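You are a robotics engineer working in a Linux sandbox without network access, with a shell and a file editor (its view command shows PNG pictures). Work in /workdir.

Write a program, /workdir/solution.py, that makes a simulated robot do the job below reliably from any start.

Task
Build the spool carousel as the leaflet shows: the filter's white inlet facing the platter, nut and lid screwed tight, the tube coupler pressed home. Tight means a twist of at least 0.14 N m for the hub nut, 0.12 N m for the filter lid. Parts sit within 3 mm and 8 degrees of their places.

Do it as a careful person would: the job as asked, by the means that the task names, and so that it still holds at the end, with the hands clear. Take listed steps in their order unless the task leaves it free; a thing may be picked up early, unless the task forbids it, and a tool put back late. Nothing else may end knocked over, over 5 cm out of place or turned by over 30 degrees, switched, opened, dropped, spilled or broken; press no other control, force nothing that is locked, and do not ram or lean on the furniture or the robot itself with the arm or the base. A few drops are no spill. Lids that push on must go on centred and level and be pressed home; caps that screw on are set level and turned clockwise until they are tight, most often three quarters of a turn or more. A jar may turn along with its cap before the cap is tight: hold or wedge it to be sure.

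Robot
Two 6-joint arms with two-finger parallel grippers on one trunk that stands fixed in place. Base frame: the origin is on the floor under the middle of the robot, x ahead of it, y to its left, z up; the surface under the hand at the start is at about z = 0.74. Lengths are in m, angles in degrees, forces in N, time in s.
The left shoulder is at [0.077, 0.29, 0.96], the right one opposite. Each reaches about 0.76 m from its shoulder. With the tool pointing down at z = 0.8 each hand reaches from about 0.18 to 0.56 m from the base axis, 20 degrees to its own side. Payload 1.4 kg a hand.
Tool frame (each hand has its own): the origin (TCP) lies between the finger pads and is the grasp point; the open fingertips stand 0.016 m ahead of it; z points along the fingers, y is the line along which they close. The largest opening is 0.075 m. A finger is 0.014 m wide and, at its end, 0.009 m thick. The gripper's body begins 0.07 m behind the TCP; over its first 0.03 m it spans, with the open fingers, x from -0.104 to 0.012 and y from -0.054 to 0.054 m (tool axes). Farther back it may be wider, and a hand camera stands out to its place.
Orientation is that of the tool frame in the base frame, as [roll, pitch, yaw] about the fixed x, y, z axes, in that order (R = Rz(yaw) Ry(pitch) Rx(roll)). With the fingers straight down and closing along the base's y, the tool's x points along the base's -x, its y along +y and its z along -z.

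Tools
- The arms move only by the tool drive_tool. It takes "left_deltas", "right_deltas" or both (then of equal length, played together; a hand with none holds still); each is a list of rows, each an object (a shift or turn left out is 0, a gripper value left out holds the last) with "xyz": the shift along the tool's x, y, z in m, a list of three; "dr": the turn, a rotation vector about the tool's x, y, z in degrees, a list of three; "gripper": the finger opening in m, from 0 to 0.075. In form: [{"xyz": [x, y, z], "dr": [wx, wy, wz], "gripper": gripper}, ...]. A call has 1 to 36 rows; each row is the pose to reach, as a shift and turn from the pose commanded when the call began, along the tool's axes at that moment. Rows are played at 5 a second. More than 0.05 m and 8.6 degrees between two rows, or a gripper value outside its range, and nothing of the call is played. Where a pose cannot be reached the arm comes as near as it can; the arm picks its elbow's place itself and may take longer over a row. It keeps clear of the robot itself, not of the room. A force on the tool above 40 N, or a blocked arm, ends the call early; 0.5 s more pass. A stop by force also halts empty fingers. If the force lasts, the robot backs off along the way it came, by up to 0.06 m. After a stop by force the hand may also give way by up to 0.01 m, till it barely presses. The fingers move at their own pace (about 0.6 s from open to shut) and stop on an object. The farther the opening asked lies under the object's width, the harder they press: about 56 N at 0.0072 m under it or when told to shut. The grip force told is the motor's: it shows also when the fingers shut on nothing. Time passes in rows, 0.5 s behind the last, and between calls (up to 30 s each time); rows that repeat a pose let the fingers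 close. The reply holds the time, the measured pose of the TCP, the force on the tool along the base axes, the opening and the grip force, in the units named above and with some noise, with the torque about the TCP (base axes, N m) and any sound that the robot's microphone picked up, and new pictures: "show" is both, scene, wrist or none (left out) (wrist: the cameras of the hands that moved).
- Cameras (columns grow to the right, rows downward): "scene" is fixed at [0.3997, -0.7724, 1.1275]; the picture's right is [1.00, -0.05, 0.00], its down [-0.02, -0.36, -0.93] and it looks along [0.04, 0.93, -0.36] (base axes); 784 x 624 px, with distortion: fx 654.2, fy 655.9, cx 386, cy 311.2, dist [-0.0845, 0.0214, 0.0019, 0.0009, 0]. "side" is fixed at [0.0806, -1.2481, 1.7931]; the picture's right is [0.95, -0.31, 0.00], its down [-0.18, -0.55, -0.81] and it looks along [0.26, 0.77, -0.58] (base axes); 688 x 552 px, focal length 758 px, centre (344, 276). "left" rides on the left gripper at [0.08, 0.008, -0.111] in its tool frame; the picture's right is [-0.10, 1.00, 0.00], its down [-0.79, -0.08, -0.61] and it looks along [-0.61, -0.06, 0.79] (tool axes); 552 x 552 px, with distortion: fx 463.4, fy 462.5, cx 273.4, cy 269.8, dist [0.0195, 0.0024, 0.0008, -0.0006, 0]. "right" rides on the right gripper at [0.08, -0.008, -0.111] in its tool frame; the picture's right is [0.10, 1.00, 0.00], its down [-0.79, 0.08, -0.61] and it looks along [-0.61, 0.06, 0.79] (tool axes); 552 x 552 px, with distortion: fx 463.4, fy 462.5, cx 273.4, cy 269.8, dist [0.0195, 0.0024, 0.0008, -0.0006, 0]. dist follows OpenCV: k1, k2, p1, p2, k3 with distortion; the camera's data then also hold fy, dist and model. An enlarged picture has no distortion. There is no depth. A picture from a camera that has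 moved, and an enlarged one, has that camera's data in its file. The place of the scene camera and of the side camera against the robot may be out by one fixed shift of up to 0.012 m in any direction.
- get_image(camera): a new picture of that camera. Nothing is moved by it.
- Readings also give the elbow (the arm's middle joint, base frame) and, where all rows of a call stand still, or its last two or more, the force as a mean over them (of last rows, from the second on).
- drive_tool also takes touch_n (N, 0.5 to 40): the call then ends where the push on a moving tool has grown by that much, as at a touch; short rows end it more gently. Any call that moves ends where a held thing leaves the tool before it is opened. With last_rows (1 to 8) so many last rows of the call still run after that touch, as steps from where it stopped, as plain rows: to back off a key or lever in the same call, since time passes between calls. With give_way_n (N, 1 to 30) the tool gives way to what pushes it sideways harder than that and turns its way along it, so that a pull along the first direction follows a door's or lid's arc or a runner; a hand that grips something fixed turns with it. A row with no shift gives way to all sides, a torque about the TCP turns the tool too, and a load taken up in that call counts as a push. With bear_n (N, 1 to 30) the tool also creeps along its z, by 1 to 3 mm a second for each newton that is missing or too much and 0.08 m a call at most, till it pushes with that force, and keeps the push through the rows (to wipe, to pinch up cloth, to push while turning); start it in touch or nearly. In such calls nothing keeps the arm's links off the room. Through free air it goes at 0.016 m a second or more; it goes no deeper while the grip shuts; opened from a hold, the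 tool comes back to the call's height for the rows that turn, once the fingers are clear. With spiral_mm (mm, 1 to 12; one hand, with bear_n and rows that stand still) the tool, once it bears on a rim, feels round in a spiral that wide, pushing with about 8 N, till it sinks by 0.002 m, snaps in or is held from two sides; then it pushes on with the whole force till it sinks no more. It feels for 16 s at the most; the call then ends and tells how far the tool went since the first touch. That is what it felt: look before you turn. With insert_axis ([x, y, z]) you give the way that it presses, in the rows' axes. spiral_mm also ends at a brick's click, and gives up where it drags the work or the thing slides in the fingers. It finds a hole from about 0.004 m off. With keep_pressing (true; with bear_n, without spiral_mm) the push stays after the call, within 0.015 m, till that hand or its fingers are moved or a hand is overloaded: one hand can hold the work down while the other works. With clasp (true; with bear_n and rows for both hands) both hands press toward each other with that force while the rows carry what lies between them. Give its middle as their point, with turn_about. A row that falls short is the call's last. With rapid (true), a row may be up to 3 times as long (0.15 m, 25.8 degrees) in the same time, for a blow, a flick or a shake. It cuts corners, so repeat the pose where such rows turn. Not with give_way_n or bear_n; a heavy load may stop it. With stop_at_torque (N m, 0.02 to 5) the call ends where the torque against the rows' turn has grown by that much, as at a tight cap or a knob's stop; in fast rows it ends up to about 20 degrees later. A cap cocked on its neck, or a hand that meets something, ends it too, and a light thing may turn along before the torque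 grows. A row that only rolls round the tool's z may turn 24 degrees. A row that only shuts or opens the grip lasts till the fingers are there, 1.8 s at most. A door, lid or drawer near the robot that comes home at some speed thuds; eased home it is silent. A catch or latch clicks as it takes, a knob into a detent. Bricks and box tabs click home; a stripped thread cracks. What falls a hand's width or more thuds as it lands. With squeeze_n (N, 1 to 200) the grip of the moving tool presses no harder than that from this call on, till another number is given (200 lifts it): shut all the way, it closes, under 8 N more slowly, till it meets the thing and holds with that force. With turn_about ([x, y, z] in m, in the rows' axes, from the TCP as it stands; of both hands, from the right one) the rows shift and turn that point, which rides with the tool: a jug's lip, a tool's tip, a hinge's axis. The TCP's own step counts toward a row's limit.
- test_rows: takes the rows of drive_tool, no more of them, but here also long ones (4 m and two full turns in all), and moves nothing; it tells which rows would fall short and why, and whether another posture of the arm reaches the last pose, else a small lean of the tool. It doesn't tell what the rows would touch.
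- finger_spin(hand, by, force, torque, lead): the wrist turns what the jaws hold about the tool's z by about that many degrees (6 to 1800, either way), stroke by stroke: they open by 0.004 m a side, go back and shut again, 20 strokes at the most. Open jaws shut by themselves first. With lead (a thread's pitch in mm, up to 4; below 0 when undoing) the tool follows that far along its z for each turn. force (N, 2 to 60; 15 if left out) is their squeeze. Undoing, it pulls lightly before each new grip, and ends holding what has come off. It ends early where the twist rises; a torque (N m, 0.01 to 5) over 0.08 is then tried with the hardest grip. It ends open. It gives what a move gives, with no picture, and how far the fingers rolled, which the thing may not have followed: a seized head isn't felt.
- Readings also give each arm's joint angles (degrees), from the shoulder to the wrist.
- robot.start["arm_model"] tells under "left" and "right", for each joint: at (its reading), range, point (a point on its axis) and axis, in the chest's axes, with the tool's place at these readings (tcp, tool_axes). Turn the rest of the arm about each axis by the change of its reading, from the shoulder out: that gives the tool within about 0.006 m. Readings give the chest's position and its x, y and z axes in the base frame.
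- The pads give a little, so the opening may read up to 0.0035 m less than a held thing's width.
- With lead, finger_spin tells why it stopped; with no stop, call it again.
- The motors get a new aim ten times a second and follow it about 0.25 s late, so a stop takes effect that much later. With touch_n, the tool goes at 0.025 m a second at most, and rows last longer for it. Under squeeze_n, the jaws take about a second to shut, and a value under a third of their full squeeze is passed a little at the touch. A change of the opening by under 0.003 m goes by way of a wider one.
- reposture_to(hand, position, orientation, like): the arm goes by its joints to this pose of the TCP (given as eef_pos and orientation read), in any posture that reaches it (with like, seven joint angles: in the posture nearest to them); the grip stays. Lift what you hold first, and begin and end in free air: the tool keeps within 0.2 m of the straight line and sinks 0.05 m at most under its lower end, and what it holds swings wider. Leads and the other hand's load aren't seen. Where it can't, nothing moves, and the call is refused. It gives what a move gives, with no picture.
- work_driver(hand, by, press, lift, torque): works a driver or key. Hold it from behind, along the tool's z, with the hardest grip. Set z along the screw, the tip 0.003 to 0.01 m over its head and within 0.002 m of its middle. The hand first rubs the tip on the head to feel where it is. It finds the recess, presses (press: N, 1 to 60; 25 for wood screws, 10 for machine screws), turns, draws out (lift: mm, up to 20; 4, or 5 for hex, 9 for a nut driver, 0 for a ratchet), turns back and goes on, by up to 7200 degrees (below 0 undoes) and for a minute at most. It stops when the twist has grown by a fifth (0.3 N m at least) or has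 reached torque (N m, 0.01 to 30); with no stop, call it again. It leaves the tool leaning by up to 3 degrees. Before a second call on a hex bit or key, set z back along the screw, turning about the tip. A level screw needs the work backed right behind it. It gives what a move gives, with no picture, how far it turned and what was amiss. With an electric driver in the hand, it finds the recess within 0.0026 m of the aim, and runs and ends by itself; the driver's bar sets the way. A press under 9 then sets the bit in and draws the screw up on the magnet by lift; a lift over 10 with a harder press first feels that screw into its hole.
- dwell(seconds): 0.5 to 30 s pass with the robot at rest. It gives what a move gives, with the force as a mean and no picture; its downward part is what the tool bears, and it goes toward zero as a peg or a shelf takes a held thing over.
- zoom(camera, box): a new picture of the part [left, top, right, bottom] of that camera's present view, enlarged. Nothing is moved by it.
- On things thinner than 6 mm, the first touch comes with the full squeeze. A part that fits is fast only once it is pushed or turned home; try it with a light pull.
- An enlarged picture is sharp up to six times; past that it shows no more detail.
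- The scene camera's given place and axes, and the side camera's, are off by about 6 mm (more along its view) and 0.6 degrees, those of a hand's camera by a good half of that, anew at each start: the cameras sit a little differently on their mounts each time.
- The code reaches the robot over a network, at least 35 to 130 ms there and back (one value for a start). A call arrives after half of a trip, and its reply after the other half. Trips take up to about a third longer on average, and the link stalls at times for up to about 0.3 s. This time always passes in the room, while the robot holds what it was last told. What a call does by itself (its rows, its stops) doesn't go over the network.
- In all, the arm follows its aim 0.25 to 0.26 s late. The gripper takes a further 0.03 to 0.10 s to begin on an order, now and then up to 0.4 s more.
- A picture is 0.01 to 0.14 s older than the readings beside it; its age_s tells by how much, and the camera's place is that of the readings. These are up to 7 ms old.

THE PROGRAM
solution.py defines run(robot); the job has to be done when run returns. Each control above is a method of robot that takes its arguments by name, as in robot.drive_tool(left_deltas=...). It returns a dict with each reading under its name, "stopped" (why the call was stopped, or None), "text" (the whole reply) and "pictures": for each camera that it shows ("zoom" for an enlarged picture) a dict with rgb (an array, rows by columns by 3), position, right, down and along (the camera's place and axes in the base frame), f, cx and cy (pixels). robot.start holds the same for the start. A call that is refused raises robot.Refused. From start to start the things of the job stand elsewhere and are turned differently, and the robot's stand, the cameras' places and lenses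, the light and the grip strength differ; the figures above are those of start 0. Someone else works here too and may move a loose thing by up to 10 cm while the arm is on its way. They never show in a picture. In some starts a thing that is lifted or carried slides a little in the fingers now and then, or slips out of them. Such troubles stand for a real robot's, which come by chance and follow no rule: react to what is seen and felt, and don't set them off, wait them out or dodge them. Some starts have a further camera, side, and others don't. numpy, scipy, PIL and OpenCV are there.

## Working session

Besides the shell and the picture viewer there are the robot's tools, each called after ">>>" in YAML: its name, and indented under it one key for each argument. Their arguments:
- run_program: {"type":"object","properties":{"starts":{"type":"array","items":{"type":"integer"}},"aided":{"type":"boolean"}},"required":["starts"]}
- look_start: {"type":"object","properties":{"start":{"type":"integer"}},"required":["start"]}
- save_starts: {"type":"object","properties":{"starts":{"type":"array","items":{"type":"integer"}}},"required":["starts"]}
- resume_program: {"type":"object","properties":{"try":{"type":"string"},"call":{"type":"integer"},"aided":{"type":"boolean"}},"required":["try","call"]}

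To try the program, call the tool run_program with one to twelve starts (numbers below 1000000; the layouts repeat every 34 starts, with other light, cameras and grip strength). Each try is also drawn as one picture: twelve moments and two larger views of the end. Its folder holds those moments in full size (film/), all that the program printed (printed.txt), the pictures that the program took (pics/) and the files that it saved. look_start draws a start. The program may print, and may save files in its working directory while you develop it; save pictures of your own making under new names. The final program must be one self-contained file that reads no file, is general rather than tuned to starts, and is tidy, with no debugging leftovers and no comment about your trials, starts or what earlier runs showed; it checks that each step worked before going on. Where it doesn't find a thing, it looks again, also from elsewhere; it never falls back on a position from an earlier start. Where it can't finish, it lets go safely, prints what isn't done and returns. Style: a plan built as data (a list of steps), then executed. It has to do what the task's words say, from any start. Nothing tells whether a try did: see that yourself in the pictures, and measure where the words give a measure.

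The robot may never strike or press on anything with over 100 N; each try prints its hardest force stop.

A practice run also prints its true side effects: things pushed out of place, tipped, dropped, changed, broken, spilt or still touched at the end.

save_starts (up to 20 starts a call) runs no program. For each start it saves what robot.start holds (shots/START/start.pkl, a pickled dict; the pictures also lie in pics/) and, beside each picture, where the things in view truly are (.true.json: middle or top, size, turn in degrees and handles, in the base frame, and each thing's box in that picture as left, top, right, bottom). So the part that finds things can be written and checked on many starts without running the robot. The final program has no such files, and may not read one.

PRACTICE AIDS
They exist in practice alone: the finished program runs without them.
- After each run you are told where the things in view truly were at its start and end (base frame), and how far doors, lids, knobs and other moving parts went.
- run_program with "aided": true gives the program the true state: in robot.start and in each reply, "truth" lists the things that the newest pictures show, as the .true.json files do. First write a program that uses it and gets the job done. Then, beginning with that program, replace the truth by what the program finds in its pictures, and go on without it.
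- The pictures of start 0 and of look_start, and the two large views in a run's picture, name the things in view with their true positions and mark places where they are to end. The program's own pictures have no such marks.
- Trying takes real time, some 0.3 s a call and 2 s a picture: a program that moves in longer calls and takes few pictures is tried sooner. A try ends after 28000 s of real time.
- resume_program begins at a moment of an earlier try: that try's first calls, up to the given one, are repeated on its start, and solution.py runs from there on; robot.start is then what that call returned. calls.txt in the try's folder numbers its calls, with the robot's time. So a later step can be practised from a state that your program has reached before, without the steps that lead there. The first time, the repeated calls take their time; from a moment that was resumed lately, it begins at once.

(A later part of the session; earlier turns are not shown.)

```bash
cd /workdir; cat src/g_finding.py src/h_room.py
```

```text
# ---------------------------------------------------------------------------------------------
# Finding things
# ---------------------------------------------------------------------------------------------

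BENCH = ((0.15, 0.80), (-0.58, 0.58))
FARTHEST = 0.55
ON_THE_LEVEL = [0.01, 0.01, 1e-6, 1e-5, 1e-5, 20 * DEG]


@dataclass(eq=False)
class Thing:
    """Something on the table; `wound` is how many degrees it has been screwed on, `fast` that it is tight or snapped in."""
    kind: str
    pose: np.ndarray
    wound: float = 0.0
    fast: bool = False

    @property
    def shape(self):
        return SHAPES[self.kind]

    @property
    def middle(self):
        return apply(self.pose, self.shape.middle)

    @property
    def top(self):
        return apply(self.pose, self.shape.corners)[:, 2].max()

    @property
    def upright(self):
        return self.pose[2, 2] > 0.9


def models(things, without=None):
    return [(t.shape, t.pose) for t in things if t is not without]


def on_bench(point):
    return all(low < value < high for value, (low, high) in zip(point, BENCH))


def level_grid(step, height=TABLE, bounds=BENCH):
    x, y = np.meshgrid(*(np.arange(*b, step) for b in bounds), indexing='ij')
    return np.stack([x, y, np.full_like(x, height)], -1)


def blobs(view, colour, height, areas):
    """Where patches of a colour lie, taken to be at `height`, with an area in the given range."""
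    mask = cv2.morphologyEx(view.mask(colour).astype(np.uint8), cv2.MORPH_CLOSE, np.ones((5, 5), np.uint8))
    _, _, stats, centres = cv2.connectedComponentsWithStats(mask)
    found = []
    for area, centre in zip(stats[1:, cv2.CC_STAT_AREA], centres[1:]):
        if area >= 8:
            point = view.on_level(centre, height)
            if areas[0] < area * view.pixel_size(point) ** 2 < areas[1] and on_bench(point):
                found.append(point)
    return found


def spots(view, spot, height):
    """Where a disc is brighter (or darker) than every part of a ring round it, and by how much."""
    cell, (x0, x1), (y0, y1) = min(spot.disc / 2, 2.5), *BENCH
    ground = np.array([[0, cell * MM, x0], [cell * MM, 0, y0], [0, 0, height]]) - np.outer(view.eye, UP)
    onto = view.matrix @ view.place[:3, :3].T @ ground
    size = int((y1 - y0) / MM / cell), int((x1 - x0) / MM / cell)
    inner, outer = (cv2.warpPerspective(pick(spot.sign * view.image, 2), onto, size, flags=cv2.INTER_LINEAR | cv2.WARP_INVERSE_MAP,
                                        borderValue=border) for pick, border in ((np.min, -999), (np.max, 0)))
    reach = round(spot.ring / cell)
    ring = cv2.circle(np.zeros((2 * reach + 1,) * 2, np.uint8), (reach, reach), reach, 1)
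    contrast = cv2.blur(inner, (int(1.5 * spot.disc / cell) | 1,) * 2) - cv2.dilate(cv2.blur(outer, (3, 3)), ring)
    rows, columns = np.nonzero((contrast > spot.least) & (contrast == cv2.dilate(contrast, np.ones_like(ring))))
    pixels = np.c_[columns, rows, np.ones(len(rows))] @ onto.T
    return [(view.on_level(pixel[:2] / pixel[2], height), strength)
            for pixel, strength in zip(pixels, contrast[rows, columns]) if 0 < pixel[2] < FARTHEST]


def floor_under(point, things):
    """The height of the table, or of a plate that lies above it, under a point."""
    heights = [TABLE]
    for thing in things:
        if thing.kind in ('base', 'tray', 'platter'):
            corners, local = thing.shape.solids[0].corners(), apply(inv(thing.pose), point)
            inside = ((local > corners.min(0)) & (local < corners.max(0)))[:2].all()
            if inside and (thing.kind != 'platter' or 0.017 < np.hypot(*local[:2]) < thing.shape.radius):
                heights.append(thing.pose[2, 3] + corners[:, 2].max())
    return max(heights)


def hints(view, kind, rest, things):
    """For each hint in a picture of a part that lies in the manner of `rest`: the poses that it may have."""
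    shape, cue = SHAPES[kind], KINDS[kind].cue
    if kind == 'tray':
        held = [(TRAY_SEATS[t.kind][:3, 3], t.pose[:3, 3]) for t in things if t.kind in TRAY_SEATS]
        pairs = [(seat, point, bearing(other - point) - bearing(other_seat - seat))
                 for (seat, point), (other_seat, other) in combinations(held, 2)
                 if abs(np.linalg.norm((other - point)[:2]) - np.linalg.norm(other_seat - seat)) < 0.02]
        return [[pose(p=[*point[:2], TABLE]) @ spin(angle + turn * DEG) @ pose(p=[*-seat[:2], 0]) for turn in range(-8, 9, 4)]
                for seat, point, angle in pairs[:1]]
    if isinstance(cue, Spot):
        mark = apply(rest, UP * cue.height * MM)
        points = [point for point, _ in spots(view, cue, TABLE + mark[2])]
    else:
        coloured = shape.colours == cue
        mark, area = apply(rest, shape.dots[coloured].mean(0)), shape.area * coloured.mean()
        points = blobs(view, cue, TABLE + mark[2], (0.05 * area, 0.75 * area))
    period = shape.period if rest[2, 2] > 0.9 else np.pi if len(shape.solids) == 1 else 2 * np.pi
    turns = np.arange(-16, 17, 4) * DEG if kind == 'leaflet' else np.arange(1e-6, period + 2e-6, min(period / 2, 0.006 / shape.size) or 1)
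    found = []
    for point in points:
        floor = TABLE if kind in TRAY_SEATS and rest is KINDS[kind].rests[0] else floor_under(point, things)
        point = view.on_level(view.project(point), floor + mark[2])
        if view.shows(point[None] + UP * 0.002, models(things)).all():
            found.append([pose(p=[*point[:2], floor]) @ spin(turn) @ pose(p=[*-mark[:2], 0]) @ rest for turn in turns])
    return found


def in_the_way(view, shape, T, things):
    """The models of those things that may hide some of a shape, or of what is just round it."""
    sight = apply(T, shape.middle) - view.eye
    return models(t for t in things for aside in [t.middle - view.eye]
                  if aside @ aside - (aside @ unit(sight)) ** 2 < (t.shape.size + shape.size + 0.015) ** 2)


def spill(view, shape, T, colour, others):
    """The share of the ground just round a shape that has the shape's colour."""
    middle = apply(T, shape.middle)
    reach = np.linalg.norm((apply(T, shape.corners) - middle)[:, :2], axis=1).max()
    ring = middle + polar(reach + 5 * MM, np.arange(24) * 15 * DEG, 0.0)
    return view.share(colour, ring, others + [(shape, T)])


def best_guess(view, kind, guesses, things, reach=0.012):
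    """The (score, pose) of the best of some guesses at a part's pose. A true find scores about 0.6."""
    shape, cue = SHAPES[kind], KINDS[kind].cue
    others = in_the_way(view, shape, guesses[0], things)
    if cue in HUES and kind != 'leaflet' and spill(view, shape, guesses[0], cue, others) > 0.3:
        return 0.0, guesses[0]
    shares = np.array([colour_share(view, shape, T, others) for T in guesses[::4]]).repeat(4)
    tried = [slide(view, shape, T, reach, others) for T, share in zip(guesses, shares) if share > max(0.3, 0.6 * shares.max())]
    T, edges = max(tried, key=lambda pair: pair[1] * (0.5 + colour_share(view, shape, pair[0], others)), default=(guesses[0], 0.0))
    if edges > 0.3:
        T = fit_edges([view], shape, T, ON_THE_LEVEL, 3 * MM, others).pose
        edges = slide(view, shape, T, 0, others)[1]
    return edges * colour_share(view, shape, T, others), T


def glints(view, things):
    """The (score, pose) of each likely ball in a picture. From afar its outline is too faint to go by."""
    glint, found, circle = KINDS['ball'].cue, [], polar(1.0, np.arange(16) * 22.5 * DEG, 0.0)
    for point, contrast in spots(view, glint, TABLE + glint.height * MM):
        floor = floor_under(point, things)
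        point = view.on_level(view.project(point), floor + glint.height * MM)
        T = pose(p=[*point[:2], floor])
        others = in_the_way(view, SHAPES['ball'], T, things)
        if view.shows(np.r_[[point], point + 0.002 * circle], others).all() and view.share('steel', point + 0.006 * circle, others) > 0.75:
            found.append((min(contrast / 55, 1) * min(0.3 + view.share('table', point + 0.022 * circle, others), 1), T))
    return found


def likeness(view, kind, T, others):
    """How much a part's surface looks as it should in an enlarged picture, from 0 to 1. A ball's is mottled."""
    if kind != 'ball':
        return colour_share(view, SHAPES[kind], T, others)
    count, facing = np.arange(150), view.place[:3, :3].T
    points = polar(np.sqrt(count / 150) * 6 * MM, count * 2.4, 0.0)[:, None] + polar(0.25 * MM, np.arange(6) * 60 * DEG, 0.0)
    points = apply(T, SHAPES[kind].middle) + points @ facing
    seen = view.shows(points[:, 0] - facing[2] * 6 * MM, others)
    return min(np.median(view.sample(view.image, view.project(points))[seen].std(1).mean(1)) / 7.8, 1) if seen.sum() > 30 else 0.0


def sightings(view, kind, rest, things):
    if kind == 'ball':
        return glints(view, things)
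    return [best_guess(view, kind, guesses, things) for guesses in hints(view, kind, rest, things)]


def taken(point, things):
    """Whether a part is already known to lie at a point. On a wide one that is built in, another may have fallen."""
    return any(np.linalg.norm((t.middle - point)[:2]) < min(t.shape.radius, 0.02 if t.pose[2, 3] > TABLE + 0.004 else 1) + 0.004
               for t in things if t.kind not in ('base', 'tray', 'leaflet'))


def search(views, kind, things):
    """The (score, pose) of each place at which the pictures agree on a part of some kind, the best first."""
    shape, found = SHAPES[kind], []
    for rest in KINDS[kind].rests:
        marks = [(score, T, view) for view in views for score, T in sightings(view, kind, rest, things) if score > 0.15]
        marks = [mark for mark in marks if not taken(apply(mark[1], shape.middle), things)]
        marks.sort(key=lambda mark: -mark[0] / mark[2].pixel_size(mark[1][:3, 3]) ** 0.5)
        while marks:
            _, T, best = marks[0]
            near = [np.linalg.norm(apply(mark[1], shape.middle) - apply(T, shape.middle)) < 0.014 for mark in marks]
            scores = {view: score for score, _, view in reversed([m for m, n in zip(marks, near) if n])}
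            marks = [m for m, n in zip(marks, near) if not n]
            dots, limit = apply(T, shape.dots[::10]), min(1.6 * best.pixel_size(T[:3, 3]), FARTHEST / best.focus[0])
            for view in views:
                if view.pixel_size(T[:3, 3]) < limit and view.shows(dots, in_the_way(view, shape, T, things)).mean() > 0.9:
                    scores.setdefault(view, 0.0)
            found.append((np.mean(sorted(scores.values())[-3:]) * (1 - 0.1 / len(scores)) * (1 if rest[2, 2] > 0.9 or kind == 'felt' else 0.7), T))
        if kind != 'felt' and any(score > 0.55 for score, _ in found):
            break
    return sorted(found, key=lambda pair: -pair[0])


def refine(views, thing, things):
    """A thing's pose from the nearest few pictures together; one alone misjudges how far off a tall or long thing is."""
    shape, others, dots = thing.shape, models(things, thing), apply(thing.pose, thing.shape.dots[::10])
    near = sorted((view for view in views if view.shows(dots).mean() > 0.6), key=lambda view: view.pixel_size(thing.middle))[:4]
    guesses = [thing.pose] + [slide(view, shape, thing.pose, 0.015, others)[0] for view in near]
    return max((fit_edges(near, shape, T, ON_THE_LEVEL, 3 * MM, others) for T in guesses), key=lambda fit: fit.share).pose


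def fit_base(view, guesses):
    """Fits the base from some rough guesses, allowing for an uncalibrated camera. Gives the best fit if it is any good."""
    shape, best = SHAPES['base'], None
    for T in guesses:
        T = slide(view, shape, T, 0.025)[0]
        for start in (10, 6, 3):
            fit = fit_edges([view], shape, T, [0.02] * 3 + [3 * DEG] * 3, start * MM)
            T = fit.pose
        if fit.seen > 120 and fit.share > (best.share if best else 0.55):
            best = fit
            if best.share > 0.85:
                break
    return best


def find_base(view):
    """Searches a picture for the base by its orange socket."""
    guesses = [pose(rot(UP * a), [*point[:2], TABLE]) @ at(-120)
               for point in blobs(view, 'orange', TABLE + 0.016, (120e-6, 1400e-6)) for a in np.arange(0, 360, 7.5) * DEG]
    shares = np.array([colour_share(view, SHAPES['base'], T) for T in guesses])
    return fit_base(view, [guesses[i] for i in np.argsort(-shares)[:6] if shares[i] > 0.55])


def find_pushed_base(view, was, others):
    """The best fit of the base round a pose that it has been pushed from; `others` gives what hides it at any pose."""
    shape, span = SHAPES['base'], np.linspace(-0.1, 0.1, 7)
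    guesses = [shifted(was, [x, y, 0]) @ spin(turn * DEG) for x, y, turn in product(span, span, range(-20, 21, 5)) if np.hypot(x, y) < 0.125]
    tried = [slide(view, shape, T, 0.02, others(T)) for T in guesses]
    tried.sort(key=lambda pair: (0.2 - pair[1]) * min(outline(view, shape, pair[0], others(pair[0]))[2].sum(), 120))
    fits = [fit_edges([view], shape, T, [0.01, 0.01, MM, 0.3 * DEG, 0.3 * DEG, 8 * DEG], 5 * MM, others(T)) for T, _ in tried[:20]]
    return max(fits, key=lambda fit: (fit.share - 0.5) * fit.seen)


def find_wall(views):
    """How far to the left the table's grey gives way to the wall's warmer tint."""
    grid = level_grid(0.004, bounds=((0.32, 0.72), (0.34, 0.70)))[::3]
    rise, count = np.zeros(grid.shape[1] - 8), np.zeros(grid.shape[1] - 8)
    for view in views:
        red, _, blue = np.moveaxis(view.sample(view.image, view.project(grid)), -1, 0)
        tint = np.where(view.shows(grid.reshape(-1, 3)).reshape(red.shape), (red - blue) / (red + blue + 1), np.nan)
        steps = np.clip(tint[:, 8:] - tint[:, :-8], -0.02, 0.02)
        rise, count = rise + np.nansum(steps, 0), count + np.isfinite(steps).sum(0)
    return grid[0, np.convolve(rise / (count + 5), np.ones(7), 'same').argmax() + 4, 1]


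def find_clutter(views, things):
    """Boxes round the coloured things that are not of the kit."""
    cells = level_grid(0.005, TABLE + 0.01)
    votes = np.zeros(cells.shape[:2])
    for view in views:
        pixels = view.project(cells)
        inside = ((pixels > 0) & (pixels < view.size - 1)).all(-1)
        u, v = pixels[inside].round().astype(int).T
        votes[inside] += view.mask('vivid')[v, u] - 1.0 * view.mask('table')[v, u]
    known = Room([box for t in things for box in footprints(t.shape, t.pose)], wall=1.0).distance(cells - UP * 0.009)
    count, labels = cv2.connectedComponents(((votes > 0) & (known > 0.015)).astype(np.uint8))
    patches = [cells[labels == k][:, :2].astype(np.float32) for k in range(1, count)]
    return [(*centre, angle * DEG, size[0] / 2, size[1] / 2, 0.005, TABLE + 0.03)
            for centre, size, angle in (cv2.minAreaRect(patch) for patch in patches if len(patch) >= 4)]


# ---------------------------------------------------------------------------------------------
# Keeping clear of things
# ---------------------------------------------------------------------------------------------

def hull(opening):
    """Spheres (x, y, z, radius) that cover the hand and its camera, in the tool's frame."""
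    half = opening / 2 / MM
    finger = [(x, y, z, 1) for x in (-6, 0, 6) for y in (1, 8) for z in (15, 7)]
    finger += [(x, 4.5, z, 5) for z, far in ((4, -14), (-4, -21), (-12, -28)) for x in np.arange(2, far, -7.0)]
    finger += [(x, y, z, 8) for z, far, ys in ((-24, -38, (7,)), (-36, -52, (8, 12)), (-48, -74, (8, 17)), (-58, -96, (8, 23)))
               for x in np.arange(0, far, -12.0) for y in ys]
    spheres = [(x, side * (half + y), z, r) for x, y, z, r in finger for side in (-1, 1)]
    spheres += [(x, y, -76, 15) for x in np.linspace(-92, 0, 5) for y in np.linspace(-42, 42, 5)]
    spheres += [(-48, 0, z, 42) for z in (-115, -160, -205, -245)] + [(x, 0, -130, 14) for x in (10, 30, 50)]
    return np.array(spheres + [(88, 0, -125, 28)]) * MM


def footprints(shape, T):
    """Upright, rounded boxes (x, y, angle, half length, half width, rounding, top) around a shape's solids."""
    boxes = []
    for solid in shape.solids:
        frame = T @ solid.frame
        corners = apply(frame, solid.corners())
        if isinstance(solid, Turned) and abs(frame[2, 2]) > 0.97:
            boxes.append((*corners[:, :2].mean(0), 0, 0, 0, solid.radius, corners[:, 2].max()))
        else:
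            centre, size, angle = cv2.minAreaRect(corners[:, :2].astype(np.float32))
            boxes.append((*centre, angle * DEG, size[0] / 2, size[1] / 2, 0, corners[:, 2].max()))
    return boxes


class Room:
    """What stands on and around the table: boxes that reach down to it, the leaning leaflet and the wall."""

    def __init__(self, boxes=(), leaflet=None, wall=0.42):
        self.boxes, self.leaflet, self.wall = np.array(list(boxes) + footprints(SHELF, np.eye(4))), leaflet, wall

    def distance(self, points):
        """How far points are from the nearest obstacle; distances over 0.1 may come out too large."""
        x, y, z = np.moveaxis(points, -1, 0)
        gaps = self.wall - y
        if self.leaflet is not None:
            sheet = SHAPES['leaflet'].solids[0]
            up, along, ahead = np.moveaxis(apply(inv(self.leaflet @ sheet.frame), points), -1, 0)
            low, high = sheet.points.min(0), sheet.points.max(0)
            gaps = np.minimum(gaps, np.maximum.reduce([ahead, up - high[0], along - high[1], low[1] - along]))
        low, high = np.array([x.min(), y.min(), z.min()]) - 0.1, np.array([x.max(), y.max()]) + 0.1
        for cx, cy, angle, length, width, rounding, top in self.boxes.astype(points.dtype):
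            reach = np.hypot(length, width) + rounding
            if top > low[2] and low[0] - reach < cx < high[0] + reach and low[1] - reach < cy < high[1] + reach:
                c, s = np.cos(angle), np.sin(angle)
                u, v = abs(c * (x - cx) + s * (y - cy)) - length, abs(c * (y - cy) - s * (x - cx)) - width
                aside = np.hypot(np.maximum(u, 0), np.maximum(v, 0)) + np.minimum(np.maximum(u, v), 0) - rounding
                above = z - top
                gap = np.hypot(np.maximum(aside, 0), np.maximum(above, 0)) + np.minimum(np.maximum(aside, above), 0)
                gaps = np.minimum(gaps, gap)
        return gaps

    def gaps(self, poses, spheres):
        """The distance from any obstacle of spheres that ride with each of some poses. Small ones may graze the table."""
        poses = np.asarray(poses, np.float32).reshape(-1, 4, 4)
        points = spheres[:, :3].astype(np.float32) @ poses[:, :3, :3].transpose(0, 2, 1) + poses[:, None, :3, 3]
        table = points[..., 2] - TABLE + np.where(spheres[:, 3] > 6 * MM, 0, 6 * MM)
        return np.minimum(self.distance(points), table) - spheres[:, 3]

    def clearance(self, poses, spheres):
        return self.gaps(poses, spheres).min(1)


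def bearing_of(arm, point):
    """The direction in which a point lies from an arm's shoulder."""
    return bearing(point - arm.chain.shoulder)


def reckoned_shelf(arm):
    """Boxes for the berth that the robot gives its own shelf; it goes by where the motors say that the hand is."""
    (front, _, top), boxes = SHELF.corners.max(0), []
    for y in np.arange(-0.3, 0.45, 0.1) * arm.chain.side:
        T = tool_pose([0.25, y, 0.82], bearing_of(arm, np.array([0.25, y, 0])), 15 * DEG)
        with suppress(Trouble):
            dx, _, dz = (T - arm.chain.forward(arm.motors(T)))[:3] @ [0, 0, -0.08, 1] + 8 * MM
            boxes.append((0, y, 0, front + dx, 0.05, 0, top + dz))
    return boxes


def above(arm, T, height):
    """A pose raised by `height` and, where the arm is too short for that, drawn in towards it."""
    inward = -polar(1.0, bearing_of(arm, T[:3, 3]), 0.0)
    poses = np.array([shifted(T, UP * height + inward * d) for d in np.arange(0, 0.1, 0.001)])
    room = arm.room(poses)
    good = room > min(2 * DEG, arm.room(T))
    return poses[good.argmax() if good.any() else room.argmax()]


def sweep(arm, start, end, step):
    """Poses along the straight line between two postures in joint space."""
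    a, b = arm.true.inverse(start), arm.true.inverse(end)
    poses = [arm.true.forward(a + (b - a) * t) for t in np.linspace(0, 1, 7)]
    moves = np.array([difference(p, q) for p, q in zip(poses[1:], poses)])
    rows = 6 * max(np.linalg.norm(moves[:, :3], axis=1).max() / step, np.linalg.norm(moves[:, 3:], axis=1).max() / (8.8 * DEG))
    return [arm.true.forward(a + (b - a) * t) for t in eased(rows)]


def route(arm, end, room, spheres, step=0.045):
    """A way to a pose: up as far as needed, across, and down."""
    start, best = arm.goal, None
    wanted = min(0.022, room.clearance([start, end], spheres).min() + 0.015)
    for level in min(start[2, 3], end[2, 3]) + np.arange(0, 0.26, 0.02):
        up, down = (max(level - T[2, 3], 0) for T in (start, end))
        ends = np.array([above(arm, start, up), above(arm, end, down)])
        if arm.room(ends).min() < 0:
            continue
        across = sweep(arm, *ends, 0.015)
        gap = room.clearance(across, spheres).min()
        if best is None or gap > best[0] + MM:
            best = gap, up, down, ends
        if gap >= wanted:
            break
    if best is None or best[0] < 2 * MM:
        raise Trouble(f'no clear way for the {arm.name} arm')
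    _, up, down, ends = best
    rise = [above(arm, start, up * t) for t in eased(up / 0.035)] if up else []
    sink = [above(arm, end, down * (1 - t)) for t in eased(down / 0.03)] if down else []
    return rise + sweep(arm, *ends, step) + sink


def viewpoints(arm, point, room, distances):
    """Tool poses from which the camera sees a point well clear of the fingers."""
    poses = [tool_pose((0, 0, 0), bearing_of(arm, point) + turn * DEG, pitch * DEG)
             for turn, pitch in product(range(-90, 91, 15), range(-25, 45, 5))]
    sight = unit(np.array([0, -0.19, 1]))
    poses = np.array([shifted(T, point - apply(T @ arm.camera, sight * d)) for T in poses for d in distances])
    poses = poses[arm.room(poses) > 4 * DEG]
    if len(poses):
        behind_shelf = SHELF.solids[0].blocks((poses @ arm.camera)[:, :3, 3], point - [0.02, 0, 0])
        poses = poses[(room.clearance(poses, hull(WIDE_OPEN)) > 0.02) & ~behind_shelf]
    return poses
```

```bash
cd /workdir; cat src/i_bench.py src/j_grasps.py
```

```text
# ---------------------------------------------------------------------------------------------
# The bench: the arms, and what they have seen
# ---------------------------------------------------------------------------------------------

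# Where the left hand goes to look over the table (x, y, z, yaw and pitch in degrees); the right one mirrors it.
SURVEY = [(0.22, 0.16, 0.95, 15, -20), (0.26, 0.08, 1.0, 30, 0), (0.26, 0.28, 1.0, 45, 0), (0.30, 0.28, 1.0, 75, 0),
          (0.50, 0.28, 0.95, 45, 10), (0.46, 0.28, 1.0, 15, 10), (0.46, 0.12, 0.95, -30, 10), (0.30, 0.16, 1.0, -60, 10)]
# Until it has been seen, the table is taken to be covered with things, and with taller ones at the back.
UNSEEN = [(0.45, 0, 0, 0.3, 0.6, 0, 0.84), (0.88, 0, 0, 0.3, 0.6, 0, 0.93), (0.93, 0, 0, 0.3, 0.6, 0, 1.01)]
CLOSE_BY = [3 * MM, 3 * MM, 0.3 * MM, 0.3 * DEG, 0.3 * DEG, 10 * DEG]


class Bench:
    """Keeps the poses of the things that are known; `built` lists those that are in their places."""

    def __init__(self, robot, plan):
        self.arms = [Arm(robot, 'left', 1), Arm(robot, 'right', -1)]
        self.counts = Counter(['leaflet', 'tray'] + [step.kind for step in plan])
        self.things, self.built, self.mistakes = [], [], []
        self.clutter, self.wall, self.area = UNSEEN, 0.42, None
        self.working = None

    def all(self, kind):
        return [t for t in self.things if t.kind == kind]

    def loose(self, kind):
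        return [t for t in self.all(kind) if t not in self.built]

    @property
    def base(self):
        return self.built[0]

    def besides(self, *things):
        return [t for t in self.things if t not in things]

    # Getting about

    def nearest_first(self, point):
        return sorted(self.arms, key=lambda arm: np.linalg.norm(point - arm.chain.shoulder))

    def room(self, arm, *ignored):
        """What an arm must keep clear of."""
        side = arm.chain.side
        body = [(0.07, 0.3 * side, 0, 0, 0, 0.06, 1.1), (0.2, -0.33 * side, 0, 0.2, 0.08, 0, 1.4)]
        boxes = [box for t in self.besides(*ignored) if t.kind != 'leaflet'
                 for box in footprints(t.shape, t.pose) if box[-1] > TABLE + 7.5 * MM]
        return Room(boxes + body + reckoned_shelf(arm) + self.clutter, next((t.pose for t in self.all('leaflet')), None), self.wall)

    def go(self, arm, T, grip=None, load=None, show=True):
        """Takes an arm to a pose, with the other one out of its way."""
        if self.working is not arm:
            if self.working:
                self.park(self.working)
            arm.anchor()
        self.working = arm
        spheres = hull(max(arm.width, grip or 0))
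        room = self.room(arm)
        if load:
            spheres, room = np.vstack([spheres, load.spheres]), self.room(arm, load.part)
        arm.follow(route(arm, T, room, spheres, 0.03 if load else 0.045), hold=2, grip=grip, show=show)

    def park(self, arm):
        self.go(arm, tool_pose([0.27, 0.33 * arm.chain.side, 1.05], 0, 14 * DEG), show=False)
        self.working = None

    def tour(self, arm, poses):
        """Pictures from those of some poses that an arm gets to."""
        views = []
        for T in poses:
            with suppress(Trouble):
                self.go(arm, T, WIDE_OPEN)
                views.append(arm.look())
        return views

    def survey(self, arm, variant=0):
        """Pictures of an arm's half of the table; each variant looks from somewhat different places."""
        side, shift = arm.chain.side, (-1) ** variant * min(variant, 1) * np.array([0.02, 0.04, 0, 12, 0])
        return self.tour(arm, [tool_pose([x, y * side, z], yaw * side * DEG, pitch * DEG)
                               for x, y, z, yaw, pitch in SURVEY + shift])

    def circle(self, arm, point, count, distances=(0.22, 0.28, 0.35)):
        """Poses, as different as may be, from which an arm sees a point."""
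        poses = viewpoints(arm, point, self.room(arm), distances)
        angles = arm.true.inverse(poses)
        easy = (angles[:, 1] > -15 * DEG) & (abs(angles[:, 5]) < 85 * DEG)
        poses, angles = poses[easy], angles[easy] * [2, 1.5, 1.5, 1.5, 2.5, 0.7]
        chosen = [np.linalg.norm(angles - angles.mean(0), axis=1).argmin()] if len(poses) else []
        while 0 < len(chosen) < count:
            chosen.append(np.linalg.norm(angles[:, None] - angles[chosen], axis=2).min(1).argmax())
        return poses[chosen[:1] + sorted(chosen[1:], key=lambda i: angles[i, 5])]

    def looks(self, arm, point, count, distances, load=None):
        """Pictures of a point, for as long as they are asked for: from where the hand is, then from round about."""
        if arm is self.working:
            yield arm.look()
        for T in self.circle(arm, point, count, distances):
            self.go(arm, T, load=load)
            yield arm.look()

    # Getting to know the table

    def prepare(self):
        """Looks the table over, calibrates both arms on the base and finds the parts."""
        for arm in self.arms:
            self.park(arm)
        pictures, base = {arm: [] for arm in self.arms}, None
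        for variant in range(3):
            for arm in self.arms:
                views = self.survey(arm, variant)
                balance_white(arm, views)
                find_mount(arm, views)
                pictures[arm] += [view.source for view in views]
            fits = [fit for arm in self.arms for source in pictures[arm] if (fit := find_base(arm.view(*source)))]
            if fits:
                base = max(fits, key=lambda fit: (fit.share - 0.45) * fit.seen).pose
                break
        if base is None:
            raise Trouble('the base is not to be seen')
        self.things = [Thing('base', self.calibrate_both(on_table(base)))]
        self.built = self.things[:]
        log('shelf', [np.array(reckoned_shelf(arm))[:, [3, 6]].T / MM for arm in self.arms])  #DEV
        views = [arm.view(*source) for arm in self.arms for source in pictures[arm]]
        self.take_stock(views)
        for variant in (1, 2):
            if self.missing():
                views += [view for arm in self.arms[::-1] for view in self.survey(arm, variant)]
                self.take_stock(views[-2 * len(SURVEY):])
        if not self.all('leaflet'):
            raise Trouble('the leaflet is not to be seen')
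        places = np.array([t.middle[:2] for t in self.things if t.kind != 'leaflet'])
        beyond = (0.45, places[:, 1].min() - 0.4, 0, 0.4, 0.3, 0, TABLE + 0.085)
        self.wall, self.clutter, self.area = find_wall(views), find_clutter(views, self.things) + [beyond], ConvexHull(places)

    def calibrate_both(self, base):
        """Calibrates the arms in turn, till it is clear that the base has stayed where it was. Gives its pose."""
        bases, seen = {}, {}
        for arm in self.arms[::-1] * 3:
            base, seen[arm] = self.calibrate_on(arm, base)
            stayed = any(apart(base, T) < (0.008 if other is arm else 0.028) for other, T in bases.items())
            log('  agree', [step_text(base, T) for T in bases.values()])  #DEV
            bases[arm] = base
            if stayed:
                one, other = bases.values()
                base = nudged(one, difference(other, one) / 2)
                log('  reconciled', apply(base, [0.034, 0, 0]) / MM, heading(base) / DEG, [calibrate(a, seen[a], base, f)[1].mean().round(2) for a in self.arms for f in (1, 1e-5)])  #DEV
                for each in self.arms:
                    calibrate(each, seen[each], base, 1e-5)
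                return base
        raise Trouble('the arms do not agree on where the base is')

    def calibrate_on(self, arm, base):
        """Calibrates an arm on pictures of the base from all sides. Gives the base's pose and the sightings."""
        for distances in ((0.22, 0.28, 0.35), (0.25, 0.32), (0.24, 0.3, 0.38)):
            seen, misses = [], np.array([])
            for T in self.circle(arm, apply(base, [0.025, 0, 0]), 8, distances):
                for view in self.tour(arm, [T]):
                    fit = fit_base(view, [raised(base, z) @ spin(turn * DEG) for z in (0, 0.02, -0.02) for turn in (0, -6, 6, -12, 12)])
                    fit = fit if fit and fit.share > 0.74 else find_base(view)
                    if fit and fit.share > 0.74:
                        seen.append((view, fit))
                        base, misses = calibrate(arm, seen, on_table(seen[0][1].pose), 1)
            log(arm.name, 'calibration', misses.round(1), np.array([f.share for _, f in seen]))  #DEV
            if (misses < 3).sum() >= max(5, len(misses) - 2):
                return base, seen
            base = on_table(seen[-1][1].pose) if seen else base
            arm.adjust(arm.USUAL)
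        raise Trouble(f'the {arm.name} arm could not be calibrated')

    def missing(self):
        return [kind for kind in KINDS if len(self.all(kind)) < self.counts[kind]]

    def take_stock(self, views):
        """Searches pictures for whatever is missing. Mere glints, and places that have misled before, need a better score."""
        known = len(self.things)
        for kind in self.missing():
            for score, T in search(views, kind, self.things):
                thing = Thing(kind, T)
                doubts = (kind == 'ball') + sum(k == kind and np.linalg.norm(thing.middle - p) < 0.012 for k, p in self.mistakes)
                if doubts < 2 and score > 0.25 + 0.15 * doubts and kind in self.missing() and not taken(thing.middle, self.all(kind)):
                    self.things.append(thing)
                    log('found', kind, round(score, 2), T[:3, 3] / MM, 'lying' * int(T[2, 2] < 0.9))  #DEV
        for thing in reversed(self.things[known:]):
            if thing.kind == 'post' and thing.upright and self.all('tray'):
                thing.pose = raised(thing.pose, floor_under(thing.middle, self.things) - thing.pose[2, 3])
            if thing.kind in ('post', 'tray'):
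                thing.pose = refine(views, thing, self.things)

    def lose(self, part):
        """Forgets a part that is not where it was thought to be, and looks for it, unless it cannot have come off."""
        if part.wound < 200 and not part.fast:
            self.things.remove(part)
            self.mistakes.append((part.kind, part.middle))
            self.recover(part.kind, np.r_[part.middle[:2], TABLE])

    def recover(self, kind, point):
        """Looks for a part that has gone from a point: first round there, then all over the table."""
        arms, known = self.nearest_first(point), len(self.all(kind))
        self.take_stock(self.tour(arms[0], self.circle(arms[0], point, 3, (0.25, 0.3))))
        for variant, arm in product(range(3), arms):
            if len(self.all(kind)) == known:
                self.take_stock(self.survey(arm, variant))
        if len(self.all(kind)) == known:
            self.mistakes.clear()

    # Keeping track

    def shift(self, thing, T):
        """Takes a new pose for a thing; what is built moves with the base, and the balls with their cage."""
        for part in self.besides(thing):
            if (part in self.built or part.wound > 0) and (thing is self.base or (thing.kind, part.kind) == ('cage', 'ball')):
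                part.pose = T @ inv(thing.pose) @ part.pose
        thing.pose = T

    def track(self, view, thing, reach=0.014):
        """Brings a thing's pose up to date from a picture. Tells whether it was found near where it should be."""
        others = self.besides(thing)
        if thing.kind == 'ball':
            near = [(score, T) for score, T in glints(view, others) if apart(T, thing.pose) < reach]
            score, T = max(near, key=lambda pair: pair[0], default=(0.0, None))
        else:
            score, T = best_guess(view, thing.kind, [thing.pose], others, reach)
        if score > 0.4:
            self.shift(thing, T)
        return score > 0.4

    def track_around(self, view, point):
        """Brings up to date what lies round a point and shows well in a picture, unless it is too tall or long to judge."""
        for thing in self.besides(*self.built):
            near = np.linalg.norm(thing.middle - point) < 0.1 + thing.shape.radius
            if near and thing.kind not in ('leaflet', 'tray', 'post') and view.shows(apply(thing.pose, thing.shape.dots)).mean() > 0.7:
                self.track(view, thing)

    def measure(self, arm, thing, guesses=None, spread=CLOSE_BY, reach=0.006, view=None, least=0.2):
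        """Fits a thing to an enlarged picture. Gives the fit, or None if its edges and colours match less than `least`."""
        view = view or arm.zoom(thing.middle, thing.shape.size + reach + 0.002)
        shape, guesses = thing.shape, guesses or [thing.pose]
        ignored = self.all('tray') if thing.kind == 'post' else []
        others = in_the_way(view, shape, thing.pose, self.besides(thing, *ignored))
        if thing.kind == 'post' and guesses[0][2, 2] > 0.9 and guesses[0][2, 3] > TABLE + 3 * MM:
            shape = POST_IN_HOLDER
        view.confine(shape)
        tried = [pair for T in guesses for turn in shape.turns for pair in slides(view, shape, T @ spin(turn), reach, others, 4)]
        fit = best_fit(view, shape, tried, spread, others)
        if fit.share < 0.88 and shape.height > 4 * shape.radius:
            ahead = unit((thing.middle - view.eye) * [1, 1, 0])
            fit = fit_rod(view, shape, fit.pose, np.outer(np.linspace(-1, 1, 11), ahead * max(reach, 0.006)), spread, others, 0)
        if thing.kind == 'housing' and fit.share > 0.4 and thing not in self.built:
            fit = best_turn(view, shape, fit, spread, others)
        colours = likeness(view, thing.kind, fit.pose, others)
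        show(view, f'{thing.kind} {fit.share:.2f} {colours:.2f}', [(shape, fit.pose, others)])  #DEV
        log('  measure', thing.kind, f'{fit.share:.2f} {colours:.2f} {fit.seen:.0f}', step_text(fit.pose, thing.pose))  #DEV
        return fit if fit.share > 0.3 and colours > 0.5 and fit.share * colours > least and fit.seen > 10 else None

    def locate(self, arm, part, reach):
        """Measures where a loose part is, and in which of its ways it lies. If it isn't there, it is looked for."""
        view, rests = arm.zoom(part.middle, part.shape.size + reach + 0.002), KINDS[part.kind].rests
        best, margin = self.measure(arm, part, reach=reach, view=view), 0.25 if part.kind == 'post' else 0.08
        for rest in rests if len(rests) > 1 and (best is None or best.share < 0.85) else ():
            for score, T in sightings(view, part.kind, rest, self.besides(part)):
                fit = score > 0.2 and not taken(T[:3, 3], self.besides(part)) and self.measure(arm, part, [T], reach=0.003, view=view)
                if fit and fit.share > (best.share + margin if best else 0.5):
                    best = fit
        if best is None:
            self.lose(part)
            raise Trouble(f'the {part.kind} was not where it had been seen')
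        part.pose = best.pose

    def scrutinize(self, part):
        """Takes a close look at a loose part."""
        dots, others = apply(part.pose, part.shape.dots), models(t for t in self.things if t.top > part.top)
        for arm in self.nearest_first(part.middle):
            poses = sorted(self.circle(arm, part.middle, 8, (0.18, 0.22, 0.28)),
                           key=lambda T: round(hidden(dots, (T @ arm.camera)[:3, 3], others).mean(), 1))
            for view in self.tour(arm, poses[:1]):
                self.track_around(view, part.middle)
                return self.locate(arm, part, 0.01)
        self.lose(part)
        raise Trouble(f'the {part.kind} cannot be seen from close by')


# ---------------------------------------------------------------------------------------------
# Choosing how to hold a part
# ---------------------------------------------------------------------------------------------

YAWS = np.arange(0, 360, 10)
PAD = np.array([0, 0, 11 * MM])
HOVER = 22 * MM
AWKWARD = 7.0


@dataclass(frozen=True)
class Seat:
    """Where a part is to go. It may be turned there by any multiple of `turns` degrees.

    It begins to engage `entry` above its pose, and the fingers let go of it `drop` above it.
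    """
    pose: np.ndarray
    turns: int = 10
    entry: float = 0.0
    drop: float = 0.0
    stroke: int = 0


def grasps(part, things):
    """Tool poses in a part's frame, by pitch and yaw. The part's axis runs through PAD."""
    tips = KINDS[part.kind].tips * MM
    if part.upright:
        pitches, tips = np.r_[-20:46:5], max(tips, floor_under(part.middle, things) - part.pose[2, 3] - 1.5 * MM)
    else:
        pitches = np.r_[-80:-40:5, 45:81:5]
    heights = tips + 5 * MM * np.cos(pitches * DEG) + 6 * MM * abs(np.sin(pitches * DEG))
    if part.kind == 'ball':
        caged = any(t.kind == 'cage' and apart(t.pose, part.pose) < t.shape.radius + 0.01 for t in things)
        heights[:] = part.shape.radius + 3.5 * MM * caged
    row = [tool_pose(UP * height, 0, pitch * DEG) @ pose(p=-PAD) for height, pitch in zip(heights, pitches)]
    return np.array([spin(yaw * DEG) for yaw in YAWS]) @ np.array(row)[:, None]


def either_end(part):
    """The frames, in its own, that a part may be given: of a lying felt either end may become the top."""
    reversed_frame = pose(np.diag([1.0, -1.0, -1.0]), UP * part.shape.height)
    return [np.eye(4)] + [reversed_frame] * (part.kind == 'felt' and not part.upright)


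def shortfall(value, enough):
    return np.maximum(1 - value / enough, 0) ** 2


def effort(arm, poses, room, opening, lift, fussiness):
    """How awkward each of some tool poses is; infinite where the hand cannot get down to it from `lift` above.

    `fussiness` is how much it matters that the camera looks down steeply, which makes it judge distances well.
    """
    T = poses.reshape(-1, 4, 4)
    reach = np.minimum(arm.room(T), arm.room(pose(p=UP * lift) @ T))
    costs, within = np.full(len(T), np.inf), reach > 3 * DEG
    if within.any():
        T, eye, spheres = T[within], arm.camera[:3, 3], hull(opening)
        gaps = room.gaps(T, spheres)
        fingers, body = (gaps[:, chosen].min(1) for chosen in (spheres[:, 3] < 6 * MM, spheres[:, 3] > 6 * MM))
        sight = room.clearance(T, np.c_[np.linspace(0.25 * eye, eye, 12), np.full(12, 7 * MM)])
        slant = np.arccos(T[:, 2, :3] @ unit(eye - PAD))
        q = arm.true.inverse(T)
        costs[within] = (3 * shortfall(reach[within], 20 * DEG) + 5 * shortfall(fingers, 7 * MM) + 3 * shortfall(body, 22 * MM)
                         + 3 * (sight < 0) + fussiness * (np.maximum(slant - 30 * DEG, 0) / (20 * DEG)) ** 2
                         + 0.3 / np.tan(np.minimum(q[:, 2] - 14 * DEG, 90 * DEG)) ** 2
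                         + 0.2 * q[:, 5] ** 2 + 4 * np.minimum(q[:, 1], 0) ** 2 + 0.5 * np.arccos(-T[:, 2, 2].clip(-1, 1)) ** 2
                         + np.where((fingers > 0.5 * MM) & (body > 4 * MM), 0, np.inf))
    return costs.reshape(poses.shape[:-2])


def taking_effort(arm, kind, poses, room):
    """The effort of taking a part with the tool at each pose of a table."""
    allowed = np.isin(YAWS, KINDS[kind].sides) & (abs(poses[..., 2, 1]) < 0.18) & (poses[..., 2, 2] < -0.6)
    costs = np.full(allowed.shape, np.inf)
    costs[allowed] = effort(arm, poses[allowed], room, KINDS[kind].opening, 0.025, 0.3)
    return costs + 30 * poses[..., 2, 1] ** 2


def putting_effort(arm, kind, table, seat, room):
    """The effort of putting a part in its seat with the tool at each pose of a table, and of turning it there."""
    costs = effort(arm, raised(seat.pose, seat.drop) @ table, room, KINDS[kind].width * MM + 8 * MM,
                   seat.entry - seat.drop + HOVER, 1.0 if seat.entry else 0.1)
    return np.mean([np.roll(costs, k, -1) for k in range(seat.stroke // 10 + 1)], 0)


def best_turned(costs, turns):
    """For each grasp the least cost, if the part may be turned by multiples of `turns` degrees."""
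    return np.min([np.roll(costs, turn // 10, -1) for turn in range(0, 360, turns)], 0)


def unlike(poses, T):
    """Roughly the angle by which each of some poses is turned from T."""
    return np.linalg.norm(poses[..., :3, :3] - T[:3, :3], axis=(-2, -1))
```

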